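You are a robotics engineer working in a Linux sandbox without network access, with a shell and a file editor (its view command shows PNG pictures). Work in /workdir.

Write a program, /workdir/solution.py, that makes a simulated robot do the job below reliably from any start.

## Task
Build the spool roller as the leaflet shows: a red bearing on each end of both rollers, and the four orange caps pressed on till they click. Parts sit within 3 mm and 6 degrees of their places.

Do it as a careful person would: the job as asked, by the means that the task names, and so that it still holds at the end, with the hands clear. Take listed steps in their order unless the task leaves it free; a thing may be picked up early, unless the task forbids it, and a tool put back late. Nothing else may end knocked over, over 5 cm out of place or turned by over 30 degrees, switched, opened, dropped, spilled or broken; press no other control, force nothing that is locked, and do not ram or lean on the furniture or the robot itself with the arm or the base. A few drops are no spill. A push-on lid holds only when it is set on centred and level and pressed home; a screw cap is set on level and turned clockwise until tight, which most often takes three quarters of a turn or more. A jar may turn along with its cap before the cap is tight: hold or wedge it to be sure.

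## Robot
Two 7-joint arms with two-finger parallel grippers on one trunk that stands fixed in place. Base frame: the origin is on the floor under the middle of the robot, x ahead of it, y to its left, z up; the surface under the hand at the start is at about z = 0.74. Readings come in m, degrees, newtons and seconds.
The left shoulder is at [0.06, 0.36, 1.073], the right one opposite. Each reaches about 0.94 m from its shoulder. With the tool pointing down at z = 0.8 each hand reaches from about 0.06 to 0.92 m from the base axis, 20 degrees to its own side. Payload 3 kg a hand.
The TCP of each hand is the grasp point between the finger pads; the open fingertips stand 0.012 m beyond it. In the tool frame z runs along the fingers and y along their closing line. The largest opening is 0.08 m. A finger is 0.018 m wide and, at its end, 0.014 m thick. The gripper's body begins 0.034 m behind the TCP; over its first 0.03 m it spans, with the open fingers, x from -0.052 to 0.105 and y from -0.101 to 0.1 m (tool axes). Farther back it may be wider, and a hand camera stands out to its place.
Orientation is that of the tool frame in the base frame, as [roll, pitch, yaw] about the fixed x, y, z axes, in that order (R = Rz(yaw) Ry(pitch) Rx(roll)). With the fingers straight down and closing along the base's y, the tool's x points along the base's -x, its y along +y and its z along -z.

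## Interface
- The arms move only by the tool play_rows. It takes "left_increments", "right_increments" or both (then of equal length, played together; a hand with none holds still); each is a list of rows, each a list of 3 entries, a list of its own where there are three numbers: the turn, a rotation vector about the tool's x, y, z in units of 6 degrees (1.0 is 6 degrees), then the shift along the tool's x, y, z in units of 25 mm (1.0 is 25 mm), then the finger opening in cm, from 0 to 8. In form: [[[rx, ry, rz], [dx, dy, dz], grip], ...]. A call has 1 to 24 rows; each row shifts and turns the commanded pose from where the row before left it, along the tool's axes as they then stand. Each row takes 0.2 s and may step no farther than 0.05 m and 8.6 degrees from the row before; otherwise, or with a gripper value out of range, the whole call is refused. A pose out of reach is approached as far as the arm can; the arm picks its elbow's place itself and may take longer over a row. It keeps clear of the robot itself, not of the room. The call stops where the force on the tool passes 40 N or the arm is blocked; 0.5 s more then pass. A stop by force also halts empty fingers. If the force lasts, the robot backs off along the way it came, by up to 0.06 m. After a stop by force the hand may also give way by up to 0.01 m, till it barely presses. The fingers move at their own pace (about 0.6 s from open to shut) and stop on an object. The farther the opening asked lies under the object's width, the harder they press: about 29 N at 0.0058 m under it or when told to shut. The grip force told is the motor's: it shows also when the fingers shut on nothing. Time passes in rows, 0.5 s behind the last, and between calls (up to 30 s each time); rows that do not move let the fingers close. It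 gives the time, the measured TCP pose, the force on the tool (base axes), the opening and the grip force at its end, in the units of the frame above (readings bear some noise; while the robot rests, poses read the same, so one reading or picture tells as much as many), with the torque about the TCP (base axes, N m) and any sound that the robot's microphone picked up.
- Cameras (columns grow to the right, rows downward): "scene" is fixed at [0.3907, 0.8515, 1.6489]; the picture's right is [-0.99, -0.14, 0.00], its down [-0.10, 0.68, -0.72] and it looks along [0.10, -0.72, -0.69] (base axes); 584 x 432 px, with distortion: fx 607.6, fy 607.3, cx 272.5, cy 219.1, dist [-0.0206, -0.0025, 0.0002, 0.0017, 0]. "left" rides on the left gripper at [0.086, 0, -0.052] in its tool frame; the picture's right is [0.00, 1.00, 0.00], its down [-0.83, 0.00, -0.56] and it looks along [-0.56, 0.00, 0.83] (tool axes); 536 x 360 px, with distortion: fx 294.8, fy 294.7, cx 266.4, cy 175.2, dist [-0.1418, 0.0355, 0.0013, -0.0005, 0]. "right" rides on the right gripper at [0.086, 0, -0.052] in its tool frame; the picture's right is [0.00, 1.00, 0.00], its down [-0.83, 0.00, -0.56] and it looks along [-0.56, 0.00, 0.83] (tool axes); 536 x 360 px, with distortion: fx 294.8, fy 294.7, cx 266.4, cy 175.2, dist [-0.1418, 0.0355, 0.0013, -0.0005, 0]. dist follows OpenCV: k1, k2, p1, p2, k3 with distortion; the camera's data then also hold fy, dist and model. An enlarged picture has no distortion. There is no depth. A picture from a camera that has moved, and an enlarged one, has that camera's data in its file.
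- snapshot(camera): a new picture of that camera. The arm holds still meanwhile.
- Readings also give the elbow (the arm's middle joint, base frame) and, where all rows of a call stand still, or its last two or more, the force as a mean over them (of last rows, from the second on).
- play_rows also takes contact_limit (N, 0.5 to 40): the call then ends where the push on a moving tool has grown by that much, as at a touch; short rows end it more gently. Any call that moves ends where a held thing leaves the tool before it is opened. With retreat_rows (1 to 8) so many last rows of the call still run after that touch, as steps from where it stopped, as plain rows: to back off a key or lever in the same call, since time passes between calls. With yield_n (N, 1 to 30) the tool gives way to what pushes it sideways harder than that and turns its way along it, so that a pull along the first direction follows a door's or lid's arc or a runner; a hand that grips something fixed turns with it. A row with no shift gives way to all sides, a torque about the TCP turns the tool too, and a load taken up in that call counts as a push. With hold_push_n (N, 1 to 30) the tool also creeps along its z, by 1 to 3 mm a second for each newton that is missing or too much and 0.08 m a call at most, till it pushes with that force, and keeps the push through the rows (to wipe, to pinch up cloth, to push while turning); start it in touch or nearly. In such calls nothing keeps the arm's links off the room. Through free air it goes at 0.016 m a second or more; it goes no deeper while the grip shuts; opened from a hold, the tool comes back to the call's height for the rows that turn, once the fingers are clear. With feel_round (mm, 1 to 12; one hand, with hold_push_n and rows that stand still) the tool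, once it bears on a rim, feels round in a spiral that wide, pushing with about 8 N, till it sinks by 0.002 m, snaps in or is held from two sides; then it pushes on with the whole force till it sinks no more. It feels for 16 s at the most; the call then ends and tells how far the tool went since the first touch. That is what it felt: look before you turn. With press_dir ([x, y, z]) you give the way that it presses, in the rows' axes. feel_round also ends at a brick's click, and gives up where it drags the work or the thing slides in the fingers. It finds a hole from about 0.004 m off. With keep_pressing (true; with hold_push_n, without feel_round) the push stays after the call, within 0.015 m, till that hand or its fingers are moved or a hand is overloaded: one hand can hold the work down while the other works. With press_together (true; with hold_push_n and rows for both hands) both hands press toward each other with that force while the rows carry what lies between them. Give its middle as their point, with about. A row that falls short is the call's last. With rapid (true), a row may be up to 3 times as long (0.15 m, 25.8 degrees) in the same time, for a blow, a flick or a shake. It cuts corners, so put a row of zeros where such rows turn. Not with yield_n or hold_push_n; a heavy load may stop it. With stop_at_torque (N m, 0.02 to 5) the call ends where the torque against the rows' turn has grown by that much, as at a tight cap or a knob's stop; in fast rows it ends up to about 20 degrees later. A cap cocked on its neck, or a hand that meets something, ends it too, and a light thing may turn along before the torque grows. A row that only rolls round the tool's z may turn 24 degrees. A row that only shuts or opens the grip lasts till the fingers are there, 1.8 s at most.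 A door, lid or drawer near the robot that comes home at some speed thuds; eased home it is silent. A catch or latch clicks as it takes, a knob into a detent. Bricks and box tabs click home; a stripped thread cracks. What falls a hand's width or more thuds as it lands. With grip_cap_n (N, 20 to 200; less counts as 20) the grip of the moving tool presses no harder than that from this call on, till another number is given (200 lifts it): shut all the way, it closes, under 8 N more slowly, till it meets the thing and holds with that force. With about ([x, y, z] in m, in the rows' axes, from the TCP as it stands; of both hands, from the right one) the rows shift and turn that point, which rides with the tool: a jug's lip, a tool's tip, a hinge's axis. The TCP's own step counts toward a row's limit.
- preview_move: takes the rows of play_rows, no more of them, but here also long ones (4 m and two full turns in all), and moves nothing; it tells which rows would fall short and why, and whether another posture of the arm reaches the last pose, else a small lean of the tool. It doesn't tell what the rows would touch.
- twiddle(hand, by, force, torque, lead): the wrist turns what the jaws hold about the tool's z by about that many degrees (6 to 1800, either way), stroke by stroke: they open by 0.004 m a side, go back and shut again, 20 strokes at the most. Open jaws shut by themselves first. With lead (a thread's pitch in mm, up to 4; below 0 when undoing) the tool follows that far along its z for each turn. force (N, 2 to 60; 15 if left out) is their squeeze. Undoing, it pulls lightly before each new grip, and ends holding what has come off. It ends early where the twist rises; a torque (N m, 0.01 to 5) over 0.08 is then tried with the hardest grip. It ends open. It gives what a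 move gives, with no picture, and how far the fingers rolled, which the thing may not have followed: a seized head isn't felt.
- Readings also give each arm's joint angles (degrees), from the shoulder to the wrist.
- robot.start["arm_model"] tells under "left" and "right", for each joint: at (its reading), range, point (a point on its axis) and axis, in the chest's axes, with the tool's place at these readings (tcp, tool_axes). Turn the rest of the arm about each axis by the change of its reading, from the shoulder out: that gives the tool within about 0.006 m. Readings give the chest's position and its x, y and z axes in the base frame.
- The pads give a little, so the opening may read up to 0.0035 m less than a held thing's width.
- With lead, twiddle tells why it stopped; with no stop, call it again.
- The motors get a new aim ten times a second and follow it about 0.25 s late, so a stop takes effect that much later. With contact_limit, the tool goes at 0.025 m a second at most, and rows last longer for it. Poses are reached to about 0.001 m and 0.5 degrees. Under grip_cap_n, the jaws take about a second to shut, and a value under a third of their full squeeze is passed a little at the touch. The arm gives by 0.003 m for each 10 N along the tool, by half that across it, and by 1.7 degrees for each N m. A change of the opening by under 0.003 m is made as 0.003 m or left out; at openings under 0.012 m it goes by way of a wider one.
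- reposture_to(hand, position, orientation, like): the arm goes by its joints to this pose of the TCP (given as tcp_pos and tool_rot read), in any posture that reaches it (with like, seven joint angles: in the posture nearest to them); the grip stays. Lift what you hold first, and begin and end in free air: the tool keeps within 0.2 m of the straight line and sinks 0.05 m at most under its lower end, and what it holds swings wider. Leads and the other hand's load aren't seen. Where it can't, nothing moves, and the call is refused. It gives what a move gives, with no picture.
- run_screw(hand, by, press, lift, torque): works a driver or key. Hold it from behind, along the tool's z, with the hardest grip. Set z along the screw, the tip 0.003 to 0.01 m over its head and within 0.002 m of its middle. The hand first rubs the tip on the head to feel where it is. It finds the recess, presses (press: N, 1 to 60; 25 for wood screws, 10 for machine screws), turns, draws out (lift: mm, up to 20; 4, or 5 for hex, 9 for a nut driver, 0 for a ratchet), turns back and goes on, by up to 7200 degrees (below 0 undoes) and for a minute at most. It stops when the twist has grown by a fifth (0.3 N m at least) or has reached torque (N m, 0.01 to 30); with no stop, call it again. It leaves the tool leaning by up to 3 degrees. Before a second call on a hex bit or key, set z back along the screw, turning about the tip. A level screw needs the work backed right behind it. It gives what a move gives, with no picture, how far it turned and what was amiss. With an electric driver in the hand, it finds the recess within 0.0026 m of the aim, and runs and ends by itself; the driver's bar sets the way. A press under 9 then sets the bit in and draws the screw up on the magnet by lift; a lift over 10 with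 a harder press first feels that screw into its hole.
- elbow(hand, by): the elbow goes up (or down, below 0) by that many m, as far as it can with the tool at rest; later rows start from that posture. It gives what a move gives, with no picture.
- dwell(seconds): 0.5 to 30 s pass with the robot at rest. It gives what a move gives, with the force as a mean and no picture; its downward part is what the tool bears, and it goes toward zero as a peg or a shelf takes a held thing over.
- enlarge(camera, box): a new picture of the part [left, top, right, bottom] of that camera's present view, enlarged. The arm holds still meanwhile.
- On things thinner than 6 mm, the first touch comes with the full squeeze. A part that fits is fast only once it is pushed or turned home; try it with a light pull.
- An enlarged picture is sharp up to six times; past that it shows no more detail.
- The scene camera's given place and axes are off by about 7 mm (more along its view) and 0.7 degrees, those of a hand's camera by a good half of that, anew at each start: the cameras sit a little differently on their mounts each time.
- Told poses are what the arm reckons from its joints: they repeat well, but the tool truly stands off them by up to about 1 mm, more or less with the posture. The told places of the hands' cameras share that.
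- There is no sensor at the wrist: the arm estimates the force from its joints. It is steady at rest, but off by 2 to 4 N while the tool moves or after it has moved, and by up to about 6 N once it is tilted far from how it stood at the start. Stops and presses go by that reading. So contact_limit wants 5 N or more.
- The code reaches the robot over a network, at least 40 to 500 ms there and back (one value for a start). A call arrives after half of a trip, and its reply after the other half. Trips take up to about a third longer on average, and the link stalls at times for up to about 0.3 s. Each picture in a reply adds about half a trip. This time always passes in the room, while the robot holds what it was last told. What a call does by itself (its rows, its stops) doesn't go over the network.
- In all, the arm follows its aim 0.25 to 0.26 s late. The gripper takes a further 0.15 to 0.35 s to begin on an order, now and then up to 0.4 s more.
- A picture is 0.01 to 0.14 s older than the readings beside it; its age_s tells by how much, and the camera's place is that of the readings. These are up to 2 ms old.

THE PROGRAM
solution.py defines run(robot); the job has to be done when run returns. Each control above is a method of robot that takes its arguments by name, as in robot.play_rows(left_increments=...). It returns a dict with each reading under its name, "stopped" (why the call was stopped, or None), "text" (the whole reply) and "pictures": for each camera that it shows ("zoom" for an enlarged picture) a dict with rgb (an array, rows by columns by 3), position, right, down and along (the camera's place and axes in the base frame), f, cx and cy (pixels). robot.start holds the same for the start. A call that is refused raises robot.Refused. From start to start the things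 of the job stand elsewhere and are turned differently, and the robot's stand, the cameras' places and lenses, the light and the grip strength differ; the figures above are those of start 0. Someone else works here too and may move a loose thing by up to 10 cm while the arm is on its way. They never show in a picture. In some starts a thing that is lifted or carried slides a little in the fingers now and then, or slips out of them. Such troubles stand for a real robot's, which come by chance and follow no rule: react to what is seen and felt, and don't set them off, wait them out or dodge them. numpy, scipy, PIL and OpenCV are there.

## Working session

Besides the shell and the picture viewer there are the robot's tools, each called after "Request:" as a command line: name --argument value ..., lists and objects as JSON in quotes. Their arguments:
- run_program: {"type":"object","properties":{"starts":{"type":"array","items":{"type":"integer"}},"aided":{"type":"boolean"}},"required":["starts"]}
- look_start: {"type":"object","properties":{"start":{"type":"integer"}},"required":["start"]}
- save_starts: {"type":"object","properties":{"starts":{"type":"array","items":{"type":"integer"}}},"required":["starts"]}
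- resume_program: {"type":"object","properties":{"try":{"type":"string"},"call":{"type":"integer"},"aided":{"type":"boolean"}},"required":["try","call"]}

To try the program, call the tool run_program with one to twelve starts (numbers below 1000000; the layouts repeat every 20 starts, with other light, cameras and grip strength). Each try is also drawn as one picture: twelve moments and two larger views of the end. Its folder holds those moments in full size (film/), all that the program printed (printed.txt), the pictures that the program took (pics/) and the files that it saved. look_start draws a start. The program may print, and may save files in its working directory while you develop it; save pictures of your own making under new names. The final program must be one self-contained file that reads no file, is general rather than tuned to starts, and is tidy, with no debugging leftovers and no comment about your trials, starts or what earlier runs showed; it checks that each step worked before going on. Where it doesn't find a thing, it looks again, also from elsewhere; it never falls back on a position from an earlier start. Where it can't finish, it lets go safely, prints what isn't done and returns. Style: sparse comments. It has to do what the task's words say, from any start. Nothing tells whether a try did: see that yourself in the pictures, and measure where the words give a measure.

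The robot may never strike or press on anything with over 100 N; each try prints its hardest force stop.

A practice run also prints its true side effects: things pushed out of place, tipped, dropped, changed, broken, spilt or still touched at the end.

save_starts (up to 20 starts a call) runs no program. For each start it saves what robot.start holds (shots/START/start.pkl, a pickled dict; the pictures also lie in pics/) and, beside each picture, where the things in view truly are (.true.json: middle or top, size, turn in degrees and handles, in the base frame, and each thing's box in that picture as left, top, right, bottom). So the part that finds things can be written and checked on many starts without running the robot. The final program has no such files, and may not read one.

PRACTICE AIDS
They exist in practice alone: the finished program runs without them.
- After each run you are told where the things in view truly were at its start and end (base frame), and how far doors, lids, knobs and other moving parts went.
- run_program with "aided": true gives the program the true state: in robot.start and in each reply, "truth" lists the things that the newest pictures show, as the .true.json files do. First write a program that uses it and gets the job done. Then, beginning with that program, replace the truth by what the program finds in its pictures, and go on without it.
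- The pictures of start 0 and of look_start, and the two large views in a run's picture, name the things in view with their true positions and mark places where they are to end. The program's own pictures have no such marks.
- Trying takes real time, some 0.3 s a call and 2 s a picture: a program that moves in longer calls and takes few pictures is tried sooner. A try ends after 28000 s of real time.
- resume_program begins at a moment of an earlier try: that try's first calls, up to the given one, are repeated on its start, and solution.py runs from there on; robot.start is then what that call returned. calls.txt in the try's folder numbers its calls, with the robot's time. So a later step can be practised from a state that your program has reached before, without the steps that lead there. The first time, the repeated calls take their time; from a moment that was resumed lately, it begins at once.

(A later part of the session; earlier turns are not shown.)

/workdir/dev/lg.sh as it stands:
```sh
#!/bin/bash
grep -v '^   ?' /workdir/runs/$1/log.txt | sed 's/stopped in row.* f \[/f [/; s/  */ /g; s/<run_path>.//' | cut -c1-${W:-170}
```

Request:
run_program --starts '[1,2,3,4,5,6,7,9,14,18]' --aided true

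```text
start 1: the program ran to its end; ended at 618 s after 392 calls; force stops 0; side effects: none; picture: runs/017_start1/film.png
truly, at the start (base frame, m): white roller middle [0.51, 0.075, 0.771], turned -178.0 degrees; white roller middle [0.51, -0.335, 0.771], turned -178.0 degrees; red ball bearing middle [0.435, 0.02, 0.765], turned 180.0 degrees; red ball bearing middle [0.435, 0.1, 0.765], turned 180.0 degrees; red ball bearing middle [0.435, -0.28, 0.765], turned 180.0 degrees; red ball bearing middle [0.435, -0.36, 0.765], turned 180.0 degrees; orange bearing cap middle [0.296, -0.131, 0.753], turned 179.0 degrees; orange bearing cap middle [0.417, 0.176, 0.758], turned 96.0 degrees; orange bearing cap middle [0.334, -0.289, 0.758], turned -88.0 degrees; orange bearing cap middle [0.31, -0.349, 0.758], turned 170.0 degrees; leaflet middle [0.716, -0.126, 0.873], turned -95.0 degrees; blue cloth middle [0.614, 0.315, 0.763], its own corners [[0.537, 0.339, 0.741], [0.544, 0.226, 0.747], [0.691, 0.349, 0.741], [0.598, 0.377, 0.758]], 21% lying open; black roller frame middle [0.43, -0.13, 0.769], turned -90.0 degrees; spool roller kit board middle [0.43, -0.13, 0.753], turned -90.0 degrees
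truly, at the end (base frame, m): white roller middle [0.388, -0.129, 0.78], turned -180.0 degrees; white roller middle [0.472, -0.128, 0.78], turned -180.0 degrees; red ball bearing middle [0.388, -0.08, 0.78], turned -174.0 degrees; red ball bearing middle [0.472, -0.08, 0.78], turned -29.0 degrees; red ball bearing middle [0.472, -0.178, 0.78], turned -175.0 degrees; red ball bearing middle [0.388, -0.179, 0.78], turned -177.0 degrees; orange bearing cap middle [0.388, -0.08, 0.787], turned -90.0 degrees; orange bearing cap middle [0.388, -0.179, 0.787], turned 90.0 degrees; orange bearing cap middle [0.472, -0.179, 0.787], turned 90.0 degrees; orange bearing cap middle [0.472, -0.08, 0.787], turned -90.0 degrees; leaflet middle [0.716, -0.126, 0.873], turned -95.0 degrees; blue cloth middle [0.614, 0.315, 0.763], its own corners [[0.537, 0.339, 0.741], [0.544, 0.226, 0.747], [0.691, 0.349, 0.741], [0.598, 0.377, 0.758]], 21% lying open; black roller frame middle [0.43, -0.129, 0.769], turned -90.0 degrees; spool roller kit board middle [0.43, -0.13, 0.753], turned -90.0 degrees
Starting a step over: there is no place to pass a cap.
The spool roller is built.

start 2: the program ran to its end; ended at 455 s after 327 calls; force stops 0; side effects: none; picture: runs/017_start2/film.png
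truly, at the start (base frame, m): white roller middle [0.56, 0.175, 0.771], turned -178.0 degrees; white roller middle [0.56, -0.235, 0.771], turned -178.0 degrees; red ball bearing middle [0.485, 0.12, 0.765], turned -180.0 degrees; red ball bearing middle [0.485, 0.2, 0.765], turned -180.0 degrees; red ball bearing middle [0.485, -0.18, 0.765], turned -180.0 degrees; red ball bearing middle [0.485, -0.26, 0.765], turned -180.0 degrees; orange bearing cap middle [0.342, 0.084, 0.754], turned 180.0 degrees; orange bearing cap middle [0.355, 0.226, 0.758], turned -146.0 degrees; orange bearing cap middle [0.366, -0.189, 0.758], turned 179.0 degrees; orange bearing cap middle [0.333, -0.336, 0.753], turned 178.0 degrees; leaflet middle [0.766, -0.143, 0.873], turned -102.0 degrees; black roller frame middle [0.48, -0.03, 0.769], turned -90.0 degrees; spool roller kit board middle [0.48, -0.03, 0.753], turned -90.0 degrees; blue cloth middle [0.664, 0.415, 0.763], its own corners [[0.587, 0.439, 0.741], [0.594, 0.326, 0.747], [0.741, 0.449, 0.741], [0.648, 0.477, 0.758]], 21% lying open
truly, at the end (base frame, m): white roller middle [0.438, -0.029, 0.78], turned -180.0 degrees; white roller middle [0.522, -0.029, 0.78], turned -180.0 degrees; red ball bearing middle [0.522, -0.079, 0.78], turned -36.0 degrees; red ball bearing middle [0.438, -0.079, 0.78], turned -164.0 degrees; orange bearing cap middle [0.438, -0.079, 0.787], turned 90.0 degrees; orange bearing cap middle [0.522, -0.079, 0.787], turned 90.0 degrees; orange bearing cap middle [0.522, 0.02, 0.787], turned -90.0 degrees; orange bearing cap middle [0.438, 0.019, 0.787], turned -89.0 degrees; leaflet middle [0.766, -0.143, 0.873], turned -102.0 degrees; black roller frame middle [0.48, -0.03, 0.769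], turned -90.0 degrees; spool roller kit board middle [0.48, -0.03, 0.753], turned -90.0 degrees; blue cloth middle [0.664, 0.415, 0.763], its own corners [[0.587, 0.439, 0.741], [0.594, 0.326, 0.747], [0.741, 0.449, 0.741], [0.648, 0.477, 0.758]], 21% lying open
Starting a step over: the right hand missed a cap.
The spool roller is built.

start 3: the program ran to its end; ended at 445 s after 251 calls; force stops 0; side effects: roller cap1 is still touched; picture: runs/017_start3/film.png
truly, at the start (base frame, m): white roller middle [0.51, 0.125, 0.771], turned -177.0 degrees; white roller middle [0.51, -0.285, 0.771], turned -177.0 degrees; red ball bearing middle [0.435, 0.07, 0.765], turned -179.0 degrees; red ball bearing middle [0.435, 0.15, 0.765], turned -179.0 degrees; red ball bearing middle [0.435, -0.23, 0.765], turned -179.0 degrees; red ball bearing middle [0.435, -0.31, 0.765], turned -179.0 degrees; orange bearing cap middle [0.309, 0.083, 0.758], turned 171.0 degrees; orange bearing cap middle [0.435, 0.181, 0.758], turned 82.0 degrees; orange bearing cap middle [0.28, -0.239, 0.752], turned 142.0 degrees; orange bearing cap middle [0.324, -0.314, 0.758], turned 121.0 degrees; leaflet middle [0.722, 0.007, 0.873], turned -82.0 degrees; blue cloth middle [0.614, 0.365, 0.763], its own corners [[0.537, 0.389, 0.741], [0.544, 0.276, 0.747], [0.691, 0.399, 0.741], [0.598, 0.427, 0.758]], 21% lying open; black roller frame middle [0.43, -0.08, 0.769], turned -90.0 degrees; spool roller kit board middle [0.43, -0.08, 0.753], turned -90.0 degrees
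truly, at the end (base frame, m): white roller middle [0.389, -0.081, 0.78], turned -180.0 degrees; white roller middle [0.473, -0.08, 0.78], turned -180.0 degrees; red ball bearing middle [0.472, -0.031, 0.78], turned -175.0 degrees; red ball bearing middle [0.389, -0.031, 0.78], turned 11.0 degrees; red ball bearing middle [0.473, -0.13, 0.78], turned -4.0 degrees; red ball bearing middle [0.389, -0.129, 0.78], turned 3.0 degrees; orange bearing cap middle [0.473, -0.13, 0.787], turned 90.0 degrees; orange bearing cap middle [0.36, 0.006, 0.929], turned 90.0 degrees; orange bearing cap middle [0.28, -0.239, 0.752], turned 142.0 degrees; orange bearing cap middle [0.473, -0.031, 0.787], turned -90.0 degrees; black roller frame middle [0.431, -0.08, 0.769], turned -90.0 degrees; spool roller kit board middle [0.43, -0.08, 0.753], turned -90.0 degrees; blue cloth middle [0.614, 0.365, 0.763], its own corners [[0.537, 0.389, 0.741], [0.544, 0.276, 0.747], [0.691, 0.399, 0.741], [0.598, 0.427, 0.758]], 21% lying open; leaflet middle [0.722, 0.007, 0.873], turned -82.0 degrees
Starting a step over: the left arm cannot reach its goal.
Starting a step over: the left arm cannot reach its goal.
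Starting a step over: the left arm cannot reach its goal.
Starting a step over: the left arm cannot reach its goal.
Giving up: too many.
Giving up: the left arm cannot reach its goal.
Giving up: the left arm cannot reach its goal.
Not done: cap, cap

start 4: the program ran to its end; ended at 541 s after 359 calls; force stops 0; side effects: none; picture: runs/017_start4/film.png
truly, at the start (base frame, m): white roller middle [0.61, 0.275, 0.771], turned -178.0 degrees; white roller middle [0.61, -0.135, 0.771], turned -178.0 degrees; red ball bearing middle [0.535, 0.22, 0.765], turned 180.0 degrees; red ball bearing middle [0.535, 0.3, 0.765], turned 180.0 degrees; red ball bearing middle [0.535, -0.08, 0.765], turned 180.0 degrees; red ball bearing middle [0.535, -0.16, 0.765], turned 180.0 degrees; orange bearing cap middle [0.451, 0.187, 0.758], turned 21.0 degrees; orange bearing cap middle [0.442, 0.327, 0.758], turned -132.0 degrees; orange bearing cap middle [0.481, -0.095, 0.758], turned -151.0 degrees; orange bearing cap middle [0.487, -0.209, 0.758], turned 12.0 degrees; leaflet middle [0.795, -0.01, 0.873], turned -93.0 degrees; black roller frame middle [0.53, 0.07, 0.769], turned -90.0 degrees; spool roller kit board middle [0.53, 0.07, 0.753], turned -90.0 degrees; blue cloth middle [0.714, 0.515, 0.763], its own corners [[0.637, 0.538, 0.741], [0.644, 0.426, 0.747], [0.791, 0.549, 0.741], [0.698, 0.576, 0.758]], 21% lying open
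truly, at the end (base frame, m): white roller middle [0.488, 0.069, 0.78], turned -180.0 degrees; white roller middle [0.572, 0.069, 0.78], turned 180.0 degrees; red ball bearing middle [0.572, 0.119, 0.78], turned 166.0 degrees; red ball bearing middle [0.488, 0.119, 0.78], turned 2.0 degrees; orange bearing cap middle [0.488, 0.02, 0.787], turned 90.0 degrees; orange bearing cap middle [0.572, 0.02, 0.787], turned 90.0 degrees; orange bearing cap middle [0.488, 0.119, 0.787], turned -90.0 degrees; orange bearing cap middle [0.572, 0.119, 0.787], turned -90.0 degrees; leaflet middle [0.795, -0.01, 0.873], turned -93.0 degrees; black roller frame middle [0.53, 0.07, 0.769], turned -90.0 degrees; spool roller kit board middle [0.53, 0.07, 0.753], turned -90.0 degrees; blue cloth middle [0.714, 0.515, 0.763], its own corners [[0.637, 0.538, 0.741], [0.644, 0.426, 0.747], [0.791, 0.549, 0.741], [0.698, 0.576, 0.758]], 21% lying open
Starting a step over: the bearing does not go into its trough.
The spool roller is built.

start 5: the program ran to its end; ended at 525 s after 315 calls; force stops 0; side effects: none; picture: runs/017_start5/film.png
truly, at the start (base frame, m): white roller middle [0.61, 0.125, 0.771], turned -178.0 degrees; white roller middle [0.61, -0.285, 0.771], turned -178.0 degrees; red ball bearing middle [0.535, 0.07, 0.765], turned 180.0 degrees; red ball bearing middle [0.535, 0.15, 0.765], turned 180.0 degrees; red ball bearing middle [0.535, -0.23, 0.765], turned 180.0 degrees; red ball bearing middle [0.535, -0.31, 0.765], turned 180.0 degrees; orange bearing cap middle [0.519, 0.021, 0.758], turned 89.0 degrees; orange bearing cap middle [0.434, 0.166, 0.758], turned -76.0 degrees; orange bearing cap middle [0.422, -0.24, 0.758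], turned 6.0 degrees; orange bearing cap middle [0.481, -0.345, 0.758], turned 85.0 degrees; blue cloth middle [0.714, 0.365, 0.763], its own corners [[0.637, 0.388, 0.741], [0.644, 0.276, 0.747], [0.791, 0.399, 0.741], [0.698, 0.426, 0.758]], 21% lying open; black roller frame middle [0.53, -0.08, 0.769], turned -90.0 degrees; spool roller kit board middle [0.53, -0.08, 0.753], turned -90.0 degrees; leaflet middle [0.824, -0.135, 0.873], turned -84.0 degrees
truly, at the end (base frame, m): white roller middle [0.488, -0.079, 0.78], turned -180.0 degrees; white roller middle [0.571, -0.079, 0.78], turned -180.0 degrees; red ball bearing middle [0.487, -0.03, 0.78], turned -174.0 degrees; red ball bearing middle [0.572, -0.129, 0.78], turned -4.0 degrees; red ball bearing middle [0.488, -0.129, 0.78], turned -172.0 degrees; orange bearing cap middle [0.488, -0.129, 0.787], turned 90.0 degrees; orange bearing cap middle [0.572, -0.129, 0.787], turned 90.0 degrees; orange bearing cap middle [0.488, -0.03, 0.787], turned -90.0 degrees; orange bearing cap middle [0.572, -0.03, 0.787], turned -90.0 degrees; blue cloth middle [0.714, 0.365, 0.763], its own corners [[0.637, 0.388, 0.741], [0.644, 0.276, 0.747], [0.791, 0.399, 0.741], [0.698, 0.426, 0.758]], 21% lying open; black roller frame middle [0.53, -0.08, 0.769], turned -90.0 degrees; spool roller kit board middle [0.53, -0.08, 0.753], turned -90.0 degrees; leaflet middle [0.824, -0.135, 0.873], turned -84.0 degrees
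The spool roller is built.

start 6: the program ran to its end; ended at 516 s after 369 calls; force stops 0; side effects: none; picture: runs/017_start6/film.png
truly, at the start (base frame, m): white roller middle [0.66, 0.175, 0.771], turned -179.0 degrees; white roller middle [0.66, -0.235, 0.771], turned -179.0 degrees; red ball bearing middle [0.585, 0.12, 0.765], turned 179.0 degrees; red ball bearing middle [0.585, 0.2, 0.765], turned 179.0 degrees; red ball bearing middle [0.585, -0.18, 0.765], turned 179.0 degrees; red ball bearing middle [0.585, -0.26, 0.765], turned 179.0 degrees; orange bearing cap middle [0.462, 0.074, 0.758], turned 129.0 degrees; orange bearing cap middle [0.444, 0.264, 0.755], turned -180.0 degrees; orange bearing cap middle [0.5, -0.195, 0.758], turned 176.0 degrees; orange bearing cap middle [0.623, -0.276, 0.758], turned 177.0 degrees; black roller frame middle [0.58, -0.03, 0.769], turned -90.0 degrees; spool roller kit board middle [0.58, -0.03, 0.753], turned -90.0 degrees; leaflet middle [0.88, -0.067, 0.873], turned -93.0 degrees; blue cloth middle [0.764, 0.415, 0.763], its own corners [[0.687, 0.439, 0.741], [0.694, 0.326, 0.747], [0.841, 0.449, 0.741], [0.748, 0.477, 0.758]], 21% lying open
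truly, at the end (base frame, m): white roller middle [0.538, -0.028, 0.78], turned -180.0 degrees; white roller middle [0.622, -0.028, 0.78], turned -180.0 degrees; red ball bearing middle [0.622, 0.02, 0.78], turned -13.0 degrees; red ball bearing middle [0.538, 0.02, 0.78], turned 172.0 degrees; red ball bearing middle [0.622, -0.078, 0.78], turned -7.0 degrees; red ball bearing middle [0.538, -0.078, 0.78], turned 3.0 degrees; orange bearing cap middle [0.622, -0.079, 0.787], turned 90.0 degrees; orange bearing cap middle [0.538, -0.079, 0.787], turned 90.0 degrees; orange bearing cap middle [0.538, 0.02, 0.787], turned -90.0 degrees; orange bearing cap middle [0.622, 0.02, 0.787], turned -90.0 degrees; black roller frame middle [0.58, -0.029, 0.769], turned -90.0 degrees; spool roller kit board middle [0.58, -0.03, 0.753], turned -90.0 degrees; leaflet middle [0.88, -0.067, 0.873], turned -93.0 degrees; blue cloth middle [0.764, 0.415, 0.763], its own corners [[0.687, 0.439, 0.741], [0.694, 0.326, 0.747], [0.841, 0.449, 0.741], [0.748, 0.477, 0.758]], 21% lying open
Starting a step over: a cap is no longer where it was.
The spool roller is built.

start 7: the program ran to its end; ended at 335 s after 254 calls; force stops 0; side effects: roller cap2 is still touched; picture: runs/017_start7/film.png
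truly, at the start (base frame, m): white roller middle [0.56, 0.075, 0.771], turned -179.0 degrees; white roller middle [0.56, -0.335, 0.771], turned -179.0 degrees; red ball bearing middle [0.485, 0.02, 0.765], turned 179.0 degrees; red ball bearing middle [0.485, 0.1, 0.765], turned 179.0 degrees; red ball bearing middle [0.485, -0.28, 0.765], turned 179.0 degrees; red ball bearing middle [0.485, -0.36, 0.765], turned 179.0 degrees; orange bearing cap middle [0.387, 0.019, 0.758], turned -164.0 degrees; orange bearing cap middle [0.318, 0.188, 0.746], turned 174.0 degrees; orange bearing cap middle [0.422, -0.294, 0.758], turned -52.0 degrees; orange bearing cap middle [0.441, -0.393, 0.758], turned 107.0 degrees; black roller frame middle [0.48, -0.13, 0.769], turned -90.0 degrees; spool roller kit board middle [0.48, -0.13, 0.753], turned -90.0 degrees; leaflet middle [0.766, -0.18, 0.873], turned -80.0 degrees; blue cloth middle [0.664, 0.315, 0.763], its own corners [[0.587, 0.339, 0.741], [0.594, 0.226, 0.747], [0.741, 0.349, 0.741], [0.648, 0.377, 0.758]], 21% lying open
truly, at the end (base frame, m): white roller middle [0.438, -0.129, 0.78], turned 180.0 degrees; white roller middle [0.522, -0.129, 0.78], turned 180.0 degrees; red ball bearing middle [0.522, -0.081, 0.78], turned -176.0 degrees; red ball bearing middle [0.439, -0.08, 0.78], turned -177.0 degrees; red ball bearing middle [0.522, -0.179, 0.78], turned -9.0 degrees; red ball bearing middle [0.438, -0.178, 0.78], turned -151.0 degrees; orange bearing cap middle [0.522, -0.179, 0.787], turned 89.0 degrees; orange bearing cap middle [0.318, 0.188, 0.746], turned 174.0 degrees; orange bearing cap middle [0.398, 0.561, 1.006], turned -45.0 degrees; orange bearing cap middle [0.523, -0.08, 0.787],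 turned -90.0 degrees; black roller frame middle [0.48, -0.13, 0.769], turned -90.0 degrees; spool roller kit board middle [0.48, -0.13, 0.753], turned -90.0 degrees; leaflet middle [0.766, -0.18, 0.873], turned -80.0 degrees; blue cloth middle [0.664, 0.315, 0.763], its own corners [[0.587, 0.339, 0.741], [0.594, 0.226, 0.747], [0.741, 0.349, 0.741], [0.648, 0.377, 0.758]], 21% lying open
Starting a step over: the right arm cannot reach its goal.
Starting a step over: the right arm cannot reach its goal.
Starting a step over: the right arm cannot reach its goal.
Starting a step over: the right arm cannot reach its goal.
Giving up: too many.
Giving up: the right arm cannot reach its goal.
Giving up: the right arm cannot reach its goal.
Not done: cap, cap

start 9: the program ran to its end; ended at 326 s after 252 calls; force stops 0; side effects: roller cap2 is still touched; picture: runs/017_start9/film.png
truly, at the start (base frame, m): white roller middle [0.56, 0.175, 0.771], turned -179.0 degrees; white roller middle [0.56, -0.235, 0.771], turned -179.0 degrees; red ball bearing middle [0.485, 0.12, 0.765], turned 179.0 degrees; red ball bearing middle [0.485, 0.2, 0.765], turned 179.0 degrees; red ball bearing middle [0.485, -0.18, 0.765], turned 179.0 degrees; red ball bearing middle [0.485, -0.26, 0.765], turned 179.0 degrees; orange bearing cap middle [0.367, 0.09, 0.758], turned -119.0 degrees; orange bearing cap middle [0.511, 0.294, 0.757], turned 90.0 degrees; orange bearing cap middle [0.381, -0.183, 0.758], turned -48.0 degrees; orange bearing cap middle [0.496, -0.287, 0.758], turned 91.0 degrees; blue cloth middle [0.664, 0.415, 0.763], its own corners [[0.587, 0.439, 0.741], [0.594, 0.326, 0.747], [0.741, 0.449, 0.741], [0.648, 0.477, 0.758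]], 21% lying open; black roller frame middle [0.48, -0.03, 0.769], turned -90.0 degrees; spool roller kit board middle [0.48, -0.03, 0.753], turned -90.0 degrees; leaflet middle [0.767, 0.04, 0.873], turned -97.0 degrees
truly, at the end (base frame, m): white roller middle [0.438, -0.029, 0.78], turned 180.0 degrees; white roller middle [0.522, -0.03, 0.78], turned 180.0 degrees; red ball bearing middle [0.438, 0.019, 0.78], turned -178.0 degrees; red ball bearing middle [0.522, 0.019, 0.78], turned 178.0 degrees; red ball bearing middle [0.522, -0.08, 0.78], turned 180.0 degrees; red ball bearing middle [0.438, -0.079, 0.78], turned -180.0 degrees; orange bearing cap middle [0.522, -0.079, 0.787], turned 90.0 degrees; orange bearing cap middle [0.511, 0.294, 0.757], turned 90.0 degrees; orange bearing cap middle [0.4, 0.561, 1.006], turned -45.0 degrees; orange bearing cap middle [0.522, 0.019, 0.787], turned -90.0 degrees; blue cloth middle [0.664, 0.415, 0.763], its own corners [[0.587, 0.439, 0.741], [0.594, 0.326, 0.747], [0.741, 0.449, 0.741], [0.648, 0.477, 0.758]], 21% lying open; black roller frame middle [0.48, -0.03, 0.769], turned -90.0 degrees; spool roller kit board middle [0.48, -0.03, 0.753], turned -90.0 degrees
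Starting a step over: the right arm cannot reach its goal.
Starting a step over: the right arm cannot reach its goal.
Starting a step over: the right arm cannot reach its goal.
Starting a step over: the right arm cannot reach its goal.
Giving up: too many.
Giving up: the right arm cannot reach its goal.
Giving up: the right arm cannot reach its goal.
Not done: cap, cap

start 14: the program ran to its end; ended at 502 s after 364 calls; force stops 0; side effects: none; picture: runs/017_start14/film.png
truly, at the start (base frame, m): white roller middle [0.56, 0.125, 0.771], turned -180.0 degrees; white roller middle [0.56, -0.285, 0.771], turned -179.0 degrees; red ball bearing middle [0.485, 0.07, 0.765], turned 179.0 degrees; red ball bearing middle [0.485, 0.15, 0.765], turned 179.0 degrees; red ball bearing middle [0.485, -0.23, 0.765], turned 179.0 degrees; red ball bearing middle [0.485, -0.31, 0.765], turned 179.0 degrees; orange bearing cap middle [0.347, -0.03, 0.756], turned -180.0 degrees; orange bearing cap middle [0.344, 0.148, 0.755], turned 169.0 degrees; orange bearing cap middle [0.38, -0.238, 0.758], turned -151.0 degrees; orange bearing cap middle [0.48, -0.355, 0.758], turned 151.0 degrees; blue cloth middle [0.664, 0.365, 0.763], its own corners [[0.587, 0.389, 0.741], [0.594, 0.276, 0.747], [0.741, 0.399, 0.741], [0.648, 0.427, 0.758]], 21% lying open; leaflet middle [0.768, -0.042, 0.873], turned -84.0 degrees; black roller frame middle [0.48, -0.08, 0.769], turned -90.0 degrees; spool roller kit board middle [0.48, -0.08, 0.753], turned -90.0 degrees
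truly, at the end (base frame, m): white roller middle [0.438, -0.08, 0.78], turned -180.0 degrees; white roller middle [0.522, -0.08, 0.78], turned 180.0 degrees; red ball bearing middle [0.438, -0.031, 0.78], turned -3.0 degrees; red ball bearing middle [0.522, -0.13, 0.78], turned -8.0 degrees; red ball bearing middle [0.438, -0.13, 0.78], turned -10.0 degrees; orange bearing cap middle [0.522, -0.13, 0.787], turned 90.0 degrees; orange bearing cap middle [0.438, -0.13, 0.787], turned 90.0 degrees; orange bearing cap middle [0.522, -0.031, 0.787], turned -90.0 degrees; orange bearing cap middle [0.438, -0.031, 0.787], turned -90.0 degrees; blue cloth middle [0.664, 0.365, 0.763], its own corners [[0.587, 0.389, 0.741], [0.594, 0.276, 0.747], [0.741, 0.399, 0.741], [0.648, 0.427, 0.758]], 21% lying open; leaflet middle [0.768, -0.042, 0.873], turned -84.0 degrees; black roller frame middle [0.48, -0.08, 0.769], turned -90.0 degrees; spool roller kit board middle [0.48, -0.08, 0.753], turned -90.0 degrees
The spool roller is built.

start 18: the program ran to its end; ended at 422 s after 300 calls; force stops 0; side effects: none; picture: runs/017_start18/film.png
truly, at the start (base frame, m): white roller middle [0.56, 0.125, 0.771], turned -180.0 degrees; white roller middle [0.56, -0.285, 0.771], turned -180.0 degrees; red ball bearing middle [0.485, 0.07, 0.765], turned 179.0 degrees; red ball bearing middle [0.485, 0.15, 0.765], turned 179.0 degrees; red ball bearing middle [0.485, -0.23, 0.765], turned 179.0 degrees; red ball bearing middle [0.485, -0.31, 0.765], turned 179.0 degrees; orange bearing cap middle [0.51, 0.025, 0.758], turned -88.0 degrees; orange bearing cap middle [0.332, 0.174, 0.752], turned -159.0 degrees; orange bearing cap middle [0.41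, -0.23, 0.764], turned -90.0 degrees; orange bearing cap middle [0.441, -0.349, 0.758], turned 67.0 degrees; black roller frame middle [0.48, -0.08, 0.769], turned -90.0 degrees; leaflet middle [0.736, -0.199, 0.873], turned -87.0 degrees; spool roller kit board middle [0.48, -0.08, 0.753], turned -90.0 degrees; blue cloth middle [0.664, 0.365, 0.763], its own corners [[0.587, 0.389, 0.741], [0.594, 0.276, 0.747], [0.741, 0.399, 0.741], [0.648, 0.427, 0.758]], 21% lying open
truly, at the end (base frame, m): white roller middle [0.438, -0.079, 0.78], turned -180.0 degrees; white roller middle [0.522, -0.079, 0.78], turned -180.0 degrees; red ball bearing middle [0.438, -0.031, 0.78], turned -4.0 degrees; red ball bearing middle [0.522, -0.031, 0.78], turned 2.0 degrees; red ball bearing middle [0.438, -0.129, 0.78], turned -12.0 degrees; red ball bearing middle [0.522, -0.13, 0.78], turned -176.0 degrees; orange bearing cap middle [0.438, -0.13, 0.787], turned 90.0 degrees; orange bearing cap middle [0.438, -0.031, 0.787], turned 90.0 degrees; orange bearing cap middle [0.522, -0.13, 0.787], turned -90.0 degrees; orange bearing cap middle [0.522, -0.031, 0.787], turned -90.0 degrees; black roller frame middle [0.48, -0.08, 0.769], turned -90.0 degrees; leaflet middle [0.736, -0.199, 0.873], turned -87.0 degrees; spool roller kit board middle [0.48, -0.08, 0.753], turned -90.0 degrees; blue cloth middle [0.664, 0.365, 0.763], its own corners [[0.587, 0.389, 0.741], [0.594, 0.276, 0.747], [0.741, 0.399, 0.741], [0.648, 0.427, 0.758]], 21% lying open
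The spool roller is built.
```

```bash
cd /workdir && for s in 3 7 9; do echo "--- $s"; W=330 dev/lg.sh 017_start$s | grep -vE 'truth|at grasp' | grep -m1 -B9 -A5 TROUBLE; done; for s in 1 2 4 6; do echo "--- $s"; W=230 dev/lg.sh 017_start$s | grep -m1 -B7 -A1 TROUBLE; done
```

```text
--- 3
=== filled cap 1 -1
plan left cap [ 5.14 261.24 6.3 ] cost 4.0 1.0 lean 0 twist 158
left recheck [-0.45 0.11 -0.03 0.7 0.37 0.25] 0.99 0.97
left grip cap w 47.5 for 48
left in hand [-0.36 -0.42 -0.37 0.03 0.18 0.02] 1.0
right grip cap w 47.5 for 48
left go error [-136.83 -173.31 91.6 6.26 -27.25 26.49]
left go error [-136.19 -171.12 91.3 5.73 -26.85 26.32]
left go error [-134.07 -168.57 90.2 5.88 -26.49 25.74]
TROUBLE Trouble: the left arm cannot reach its goal
left go error [-130.96 -165.75 89.5 5.31 -26.2 25.27]
left go error [-129.12 -164.19 89.6 4.89 -25.97 24.92]
left go error [-127.35 -162.28 88.8 4.34 -25.67 24.55]
TROUBLE Trouble: the left arm cannot reach its goal
left go error [-124.88 -159.38 87.9 4.04 -24.99 23.52]
--- 7
right recheck [ 0.35 0.07 0.54 0.71 -0.16 0.25] 1.0 0.95
right grip cap w 47.6 for 48
 preview left hand would fall short: row 10, 11, 12 (row 10: the arm would meet the other arm; short by 0.013 m and 1.0 degrees; no clear posture reaches the last pose from here; it does with the tool turned b
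 preview left hand would fall short: row 10, 11, 12 (row 10: the arm would meet the other arm; short by 0.019 m and 1.0 degrees; no clear posture reaches the last pose from here; it does with the tool turned b
right in hand [ 0.36 0.15 -0.26 0.26 0.05 0.49] 0.97
left grip cap w 47.4 for 48
right go error [-164.4 154.93 106. -7.82 -29.2 -28.95]
right go error [-161.5 152.74 105.5 -7.34 -28.89 -28.23]
right go error [-158.11 150.33 103.8 -7.16 -28.4 -27.69]
TROUBLE Trouble: the right arm cannot reach its goal
right go error [-151.46 145.24 100.3 -6. -27.3 -26.15]
right go error [-148. 142.48 100.3 -5.3 -26.83 -25.76]
right go error [-145.38 140.71 99.3 -5.24 -26.32 -25.24]
TROUBLE Trouble: the right arm cannot reach its goal
right go error [-139.94 135.55 96.9 -3.87 -25.35 -24.11]
--- 9
right recheck [0.14 0.01 0.76 0.05 0.05 0.19] 1.0 0.95
right grip cap w 47.8 for 48
 preview left hand would fall short: row 9, 10, 11 (row 9: the arm would meet the other arm; short by 0.014 m and 1.0 degrees; no clear posture reaches the last pose from here; it does with the tool turned by 
 preview left hand would fall short: row 10, 11 (row 10: the arm would meet the other arm; short by 0.01 m and 1.0 degrees; no clear posture reaches the last pose from here; it does with the tool turned by [-1
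right in hand [ 0.58 0.17 -0.77 0.32 0.15 0.59] 0.96
left grip cap w 47.5 for 48
right go error [-168.79 161.43 85.2 -4.68 -23.82 -23.66]
right go error [-165.82 160.02 85.3 -4.24 -23.5 -23.31]
right go error [-162.78 157.26 84.1 -3.68 -23.08 -22.48]
TROUBLE Trouble: the right arm cannot reach its goal
right go error [-158.53 153.73 84.5 -3.25 -22.75 -22.14]
right go error [-155.7 151.04 84.1 -2.74 -22.42 -21.4 ]
right go error [-152.31 149.06 83.2 -2.64 -22.43 -20.91]
TROUBLE Trouble: the right arm cannot reach its goal
right go error [-149.41 146.72 82.4 -2.18 -21.99 -20.48]
--- 1
left at grasp [ 0.21 -0.12 -0.25 -0.1 -0. 0.12]
left grip cap w 47.7 for 48
 preview right hand would fall short: row 3, 4, 5, 6, 7, 8, 9 (row 3: the arm would meet the other arm; short by 0.043 m and 4.0 degrees; no clear posture reaches the last pose from here; it does with the tool
 preview right hand would fall short: row 3, 4, 5, 6, 7, 8, 9 (row 3: the arm would meet the other arm; short by 0.049 m and 5.0 degrees; another posture of the arm reaches the last pose)
 preview right hand would fall short: row 7, 8, 9, 10, 11, 12 (row 7: the arm would meet the other arm; short by 0.036 m and 5.0 degrees; no clear posture reaches the last pose from here)
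 preview right hand would fall short: row 3, 4, 5, 6, 7, 8, 9 (row 3: the arm would meet the other arm; short by 0.051 m and 5.0 degrees; another posture of the arm reaches the last pose)
 preview right hand would fall short: row 6, 7, 8, 9, 10, 11, 12 (row 6: the arm would meet the other arm; short by 0.011 m and 2.0 degrees; no clear posture reaches the last pose from here; it does with the t
TROUBLE Trouble: there is no place to pass a cap
left lay down [-85. 136.4 6.8] lean 0.1
--- 2
right offset cap [-0.48 0.27 -0.24 -1.03 0.57 0.44] 0.98
=== filled cap -1 -1
plan right cap [-147.07 -305.94 0.66] cost 11.1 10.3 lean 3 twist -77
right recheck [-0.18 0.23 0.33 2.8 0.22 1.14] 0.94 0.96
 truth [-0.1 1.2 -0.5]
right at grasp [-0.28 0.24 0.62 -0.07 -0.11 -0.12]
right grip cap w 0.0 for 24.8
TROUBLE Trouble: the right hand missed a cap
right sees cap [-142.57 -394.28 -5.7 ] tilt 0.0 [0.2 0.5 0.1]
--- 4
left recheck [ 0.07 -0.43 0.01 -1.61 1.58 0.02] 0.92 0.88
 truth [ 0.2 -0.2 -0.3]
left at grasp [-0.1 0.01 -0.27 0.2 0. 0.04]
left grip bearing w 24.7 for 26
left frame [ 0.19 -0.41 0.06 0.19] 1.0
left in hand [-0.68 0.36 0.41 0.01 1.94 0.17] 1.0
left bearing short 5.16 [ 0.28 0.23 -5.37 0.09 0.33 -0.05]
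TROUBLE Trouble: the bearing does not go into its trough
left lay down [-50. 190. 13.5] lean 1.93
--- 6
right in hand [-0.84 0.43 0.92 0.01 2.24 0.22] 1.0
right bearing short -0.18 [-0.07 -0.38 -0.02 -0.1 0.1 0.24]
right push [-40.53 -61.45 35.79] [-0.8 -1.9 0.7]
right offset bearing [-0.64 0.35 0.07 0.71 -0. -0.19] 0.99
=== filled bearing -1 -1
plan right cap [ -85.36 -249.67 6.3 ] cost 1.0 1.0 lean 0 twist 15
right recheck [0. 0. 0. 0. 0. 0.] 0 -1.0
TROUBLE Trouble: a cap is no longer where it was
left sees cap [-118.08 104. 6.3 ] tilt 0.0 [-0.5 0.2 -0.6]
```

```bash
cd /workdir && W=200 dev/lg.sh 017_start6 | grep -E 'cap' | sed -n '1,24p' | cut -c1-120; ls runs/017_start7/film runs/017_start2 | tr '\n' ' ' | cut -c1-1500; grep -c . runs/017_start2/log.txt
```

```text
left sees cap [-118.04 104.27 6.3 ] tilt 0.0 [-0.5 0.4 -0.6]
left sees cap [-135.55 293.58 2.96] tilt 21.0 [-0.3 -0.3 -0.9]
right sees cap [ 43.34 -246.03 6.3 ] tilt 0.0 [0.6 0.4 0.4]
right sees cap [ -79.83 -165.13 6.3 ] tilt 0.0 [0.5 0.5 0.4]
plan right cap [ 43.34 -246.03 6.3 ] cost 2.0 1.0 lean 0 twist 102
right grip cap w 47.5 for 48
right sees cap [ -85.36 -249.67 6.3 ] tilt 0.0 [ 0.9 -0.1 0.4]
right sees cap [ -79.71 -165.36 6.3 ] tilt 0.0 [0.6 0.2 0.4]
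plan right cap [ -85.36 -249.67 6.3 ] cost 1.0 1.0 lean 0 twist 15
TROUBLE Trouble: a cap is no longer where it was
left sees cap [-118.08 104. 6.3 ] tilt 0.0 [-0.5 0.2 -0.6]
left sees cap [-135.79 293.6 2.73] tilt 21.0 [-0.5 -0.3 -1.1]
right sees cap [ -33.85 -281.09 6.3 ] tilt 0.0 [0.3 0.5 0.4]
right sees cap [ -79.36 -165. 6.3 ] tilt 0.0 [1. 0.6 0.4]
plan right cap [ -33.85 -281.09 6.3 ] cost 1.0 1.0 lean 0 twist 18
right grip cap w 47.5 for 48
left grip cap w 47.5 for 48
left cap short 1.97 [-0.14 -0.14 -1.97 -0.13 -0.02 0.04]
left offset cap [ 0.09 -0.16 0.19 1.04 0.07 -0.12] 0.99
=== filled cap 1 1
plan left cap [-118.08 104. 6.3 ] cost 1.1 1.0 lean 0 twist -29
left grip cap w 47.9 for 48
right grip cap w 47.5 for 48
right cap short 1.52 [-0.22 0.25 -1.51 0.01 -0.18 0.07]
runs/017_start2: calls.txt film film.png log.txt pics printed.txt solution.py v001_spot.pkl v002_survey.pkl v003_survey.pkl v004_recheck.pkl v005_frame.pkl v006_hand.pkl v007_offset.pkl v008_recheck.pkl v009_frame.pkl v010_hand.pkl v011_offset.pkl v012_recheck.pkl v013_frame.pkl v014_hand.pkl v015_offset.pkl v016_recheck.pkl v017_frame.pkl v018_hand.pkl v019_offset.pkl v020_recheck.pkl v021_frame.pkl v022_hand.pkl v023_offset.pkl v024_recheck.pkl v025_frame.pkl v026_hand.pkl v027_offset.pkl v028_recheck.pkl v029_hand.pkl v030_frame.pkl v031_hand.pkl v032_offset.pkl v033_offset.pkl v034_recheck.pkl v035_hand.pkl v036_frame.pkl v037_hand.pkl v038_offset.pkl v039_offset.pkl v040_recheck.pkl v041_hand.pkl v042_frame.pkl v043_hand.pkl v044_offset.pkl v045_offset.pkl v046_recheck.pkl v047_survey.pkl v048_survey.pkl v049_recheck.pkl v050_hand.pkl v051_frame.pkl v052_hand.pkl v053_offset.pkl v054_offset.pkl v055_frame.pkl v056_offset.pkl v057_offset.pkl v058_offset.pkl v059_frame.pkl v060_offset.pkl v061_offset.pkl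 v062_offset.pkl  runs/017_start7/film: 00_0s.png 01_24s.png 02_51s.png 03_69s.png 04_87s.png 05_111s.png 06_132s.png 07_163s.png 08_195s.png 09_232s.png 10_290s.png 11_335s.png 
171
```

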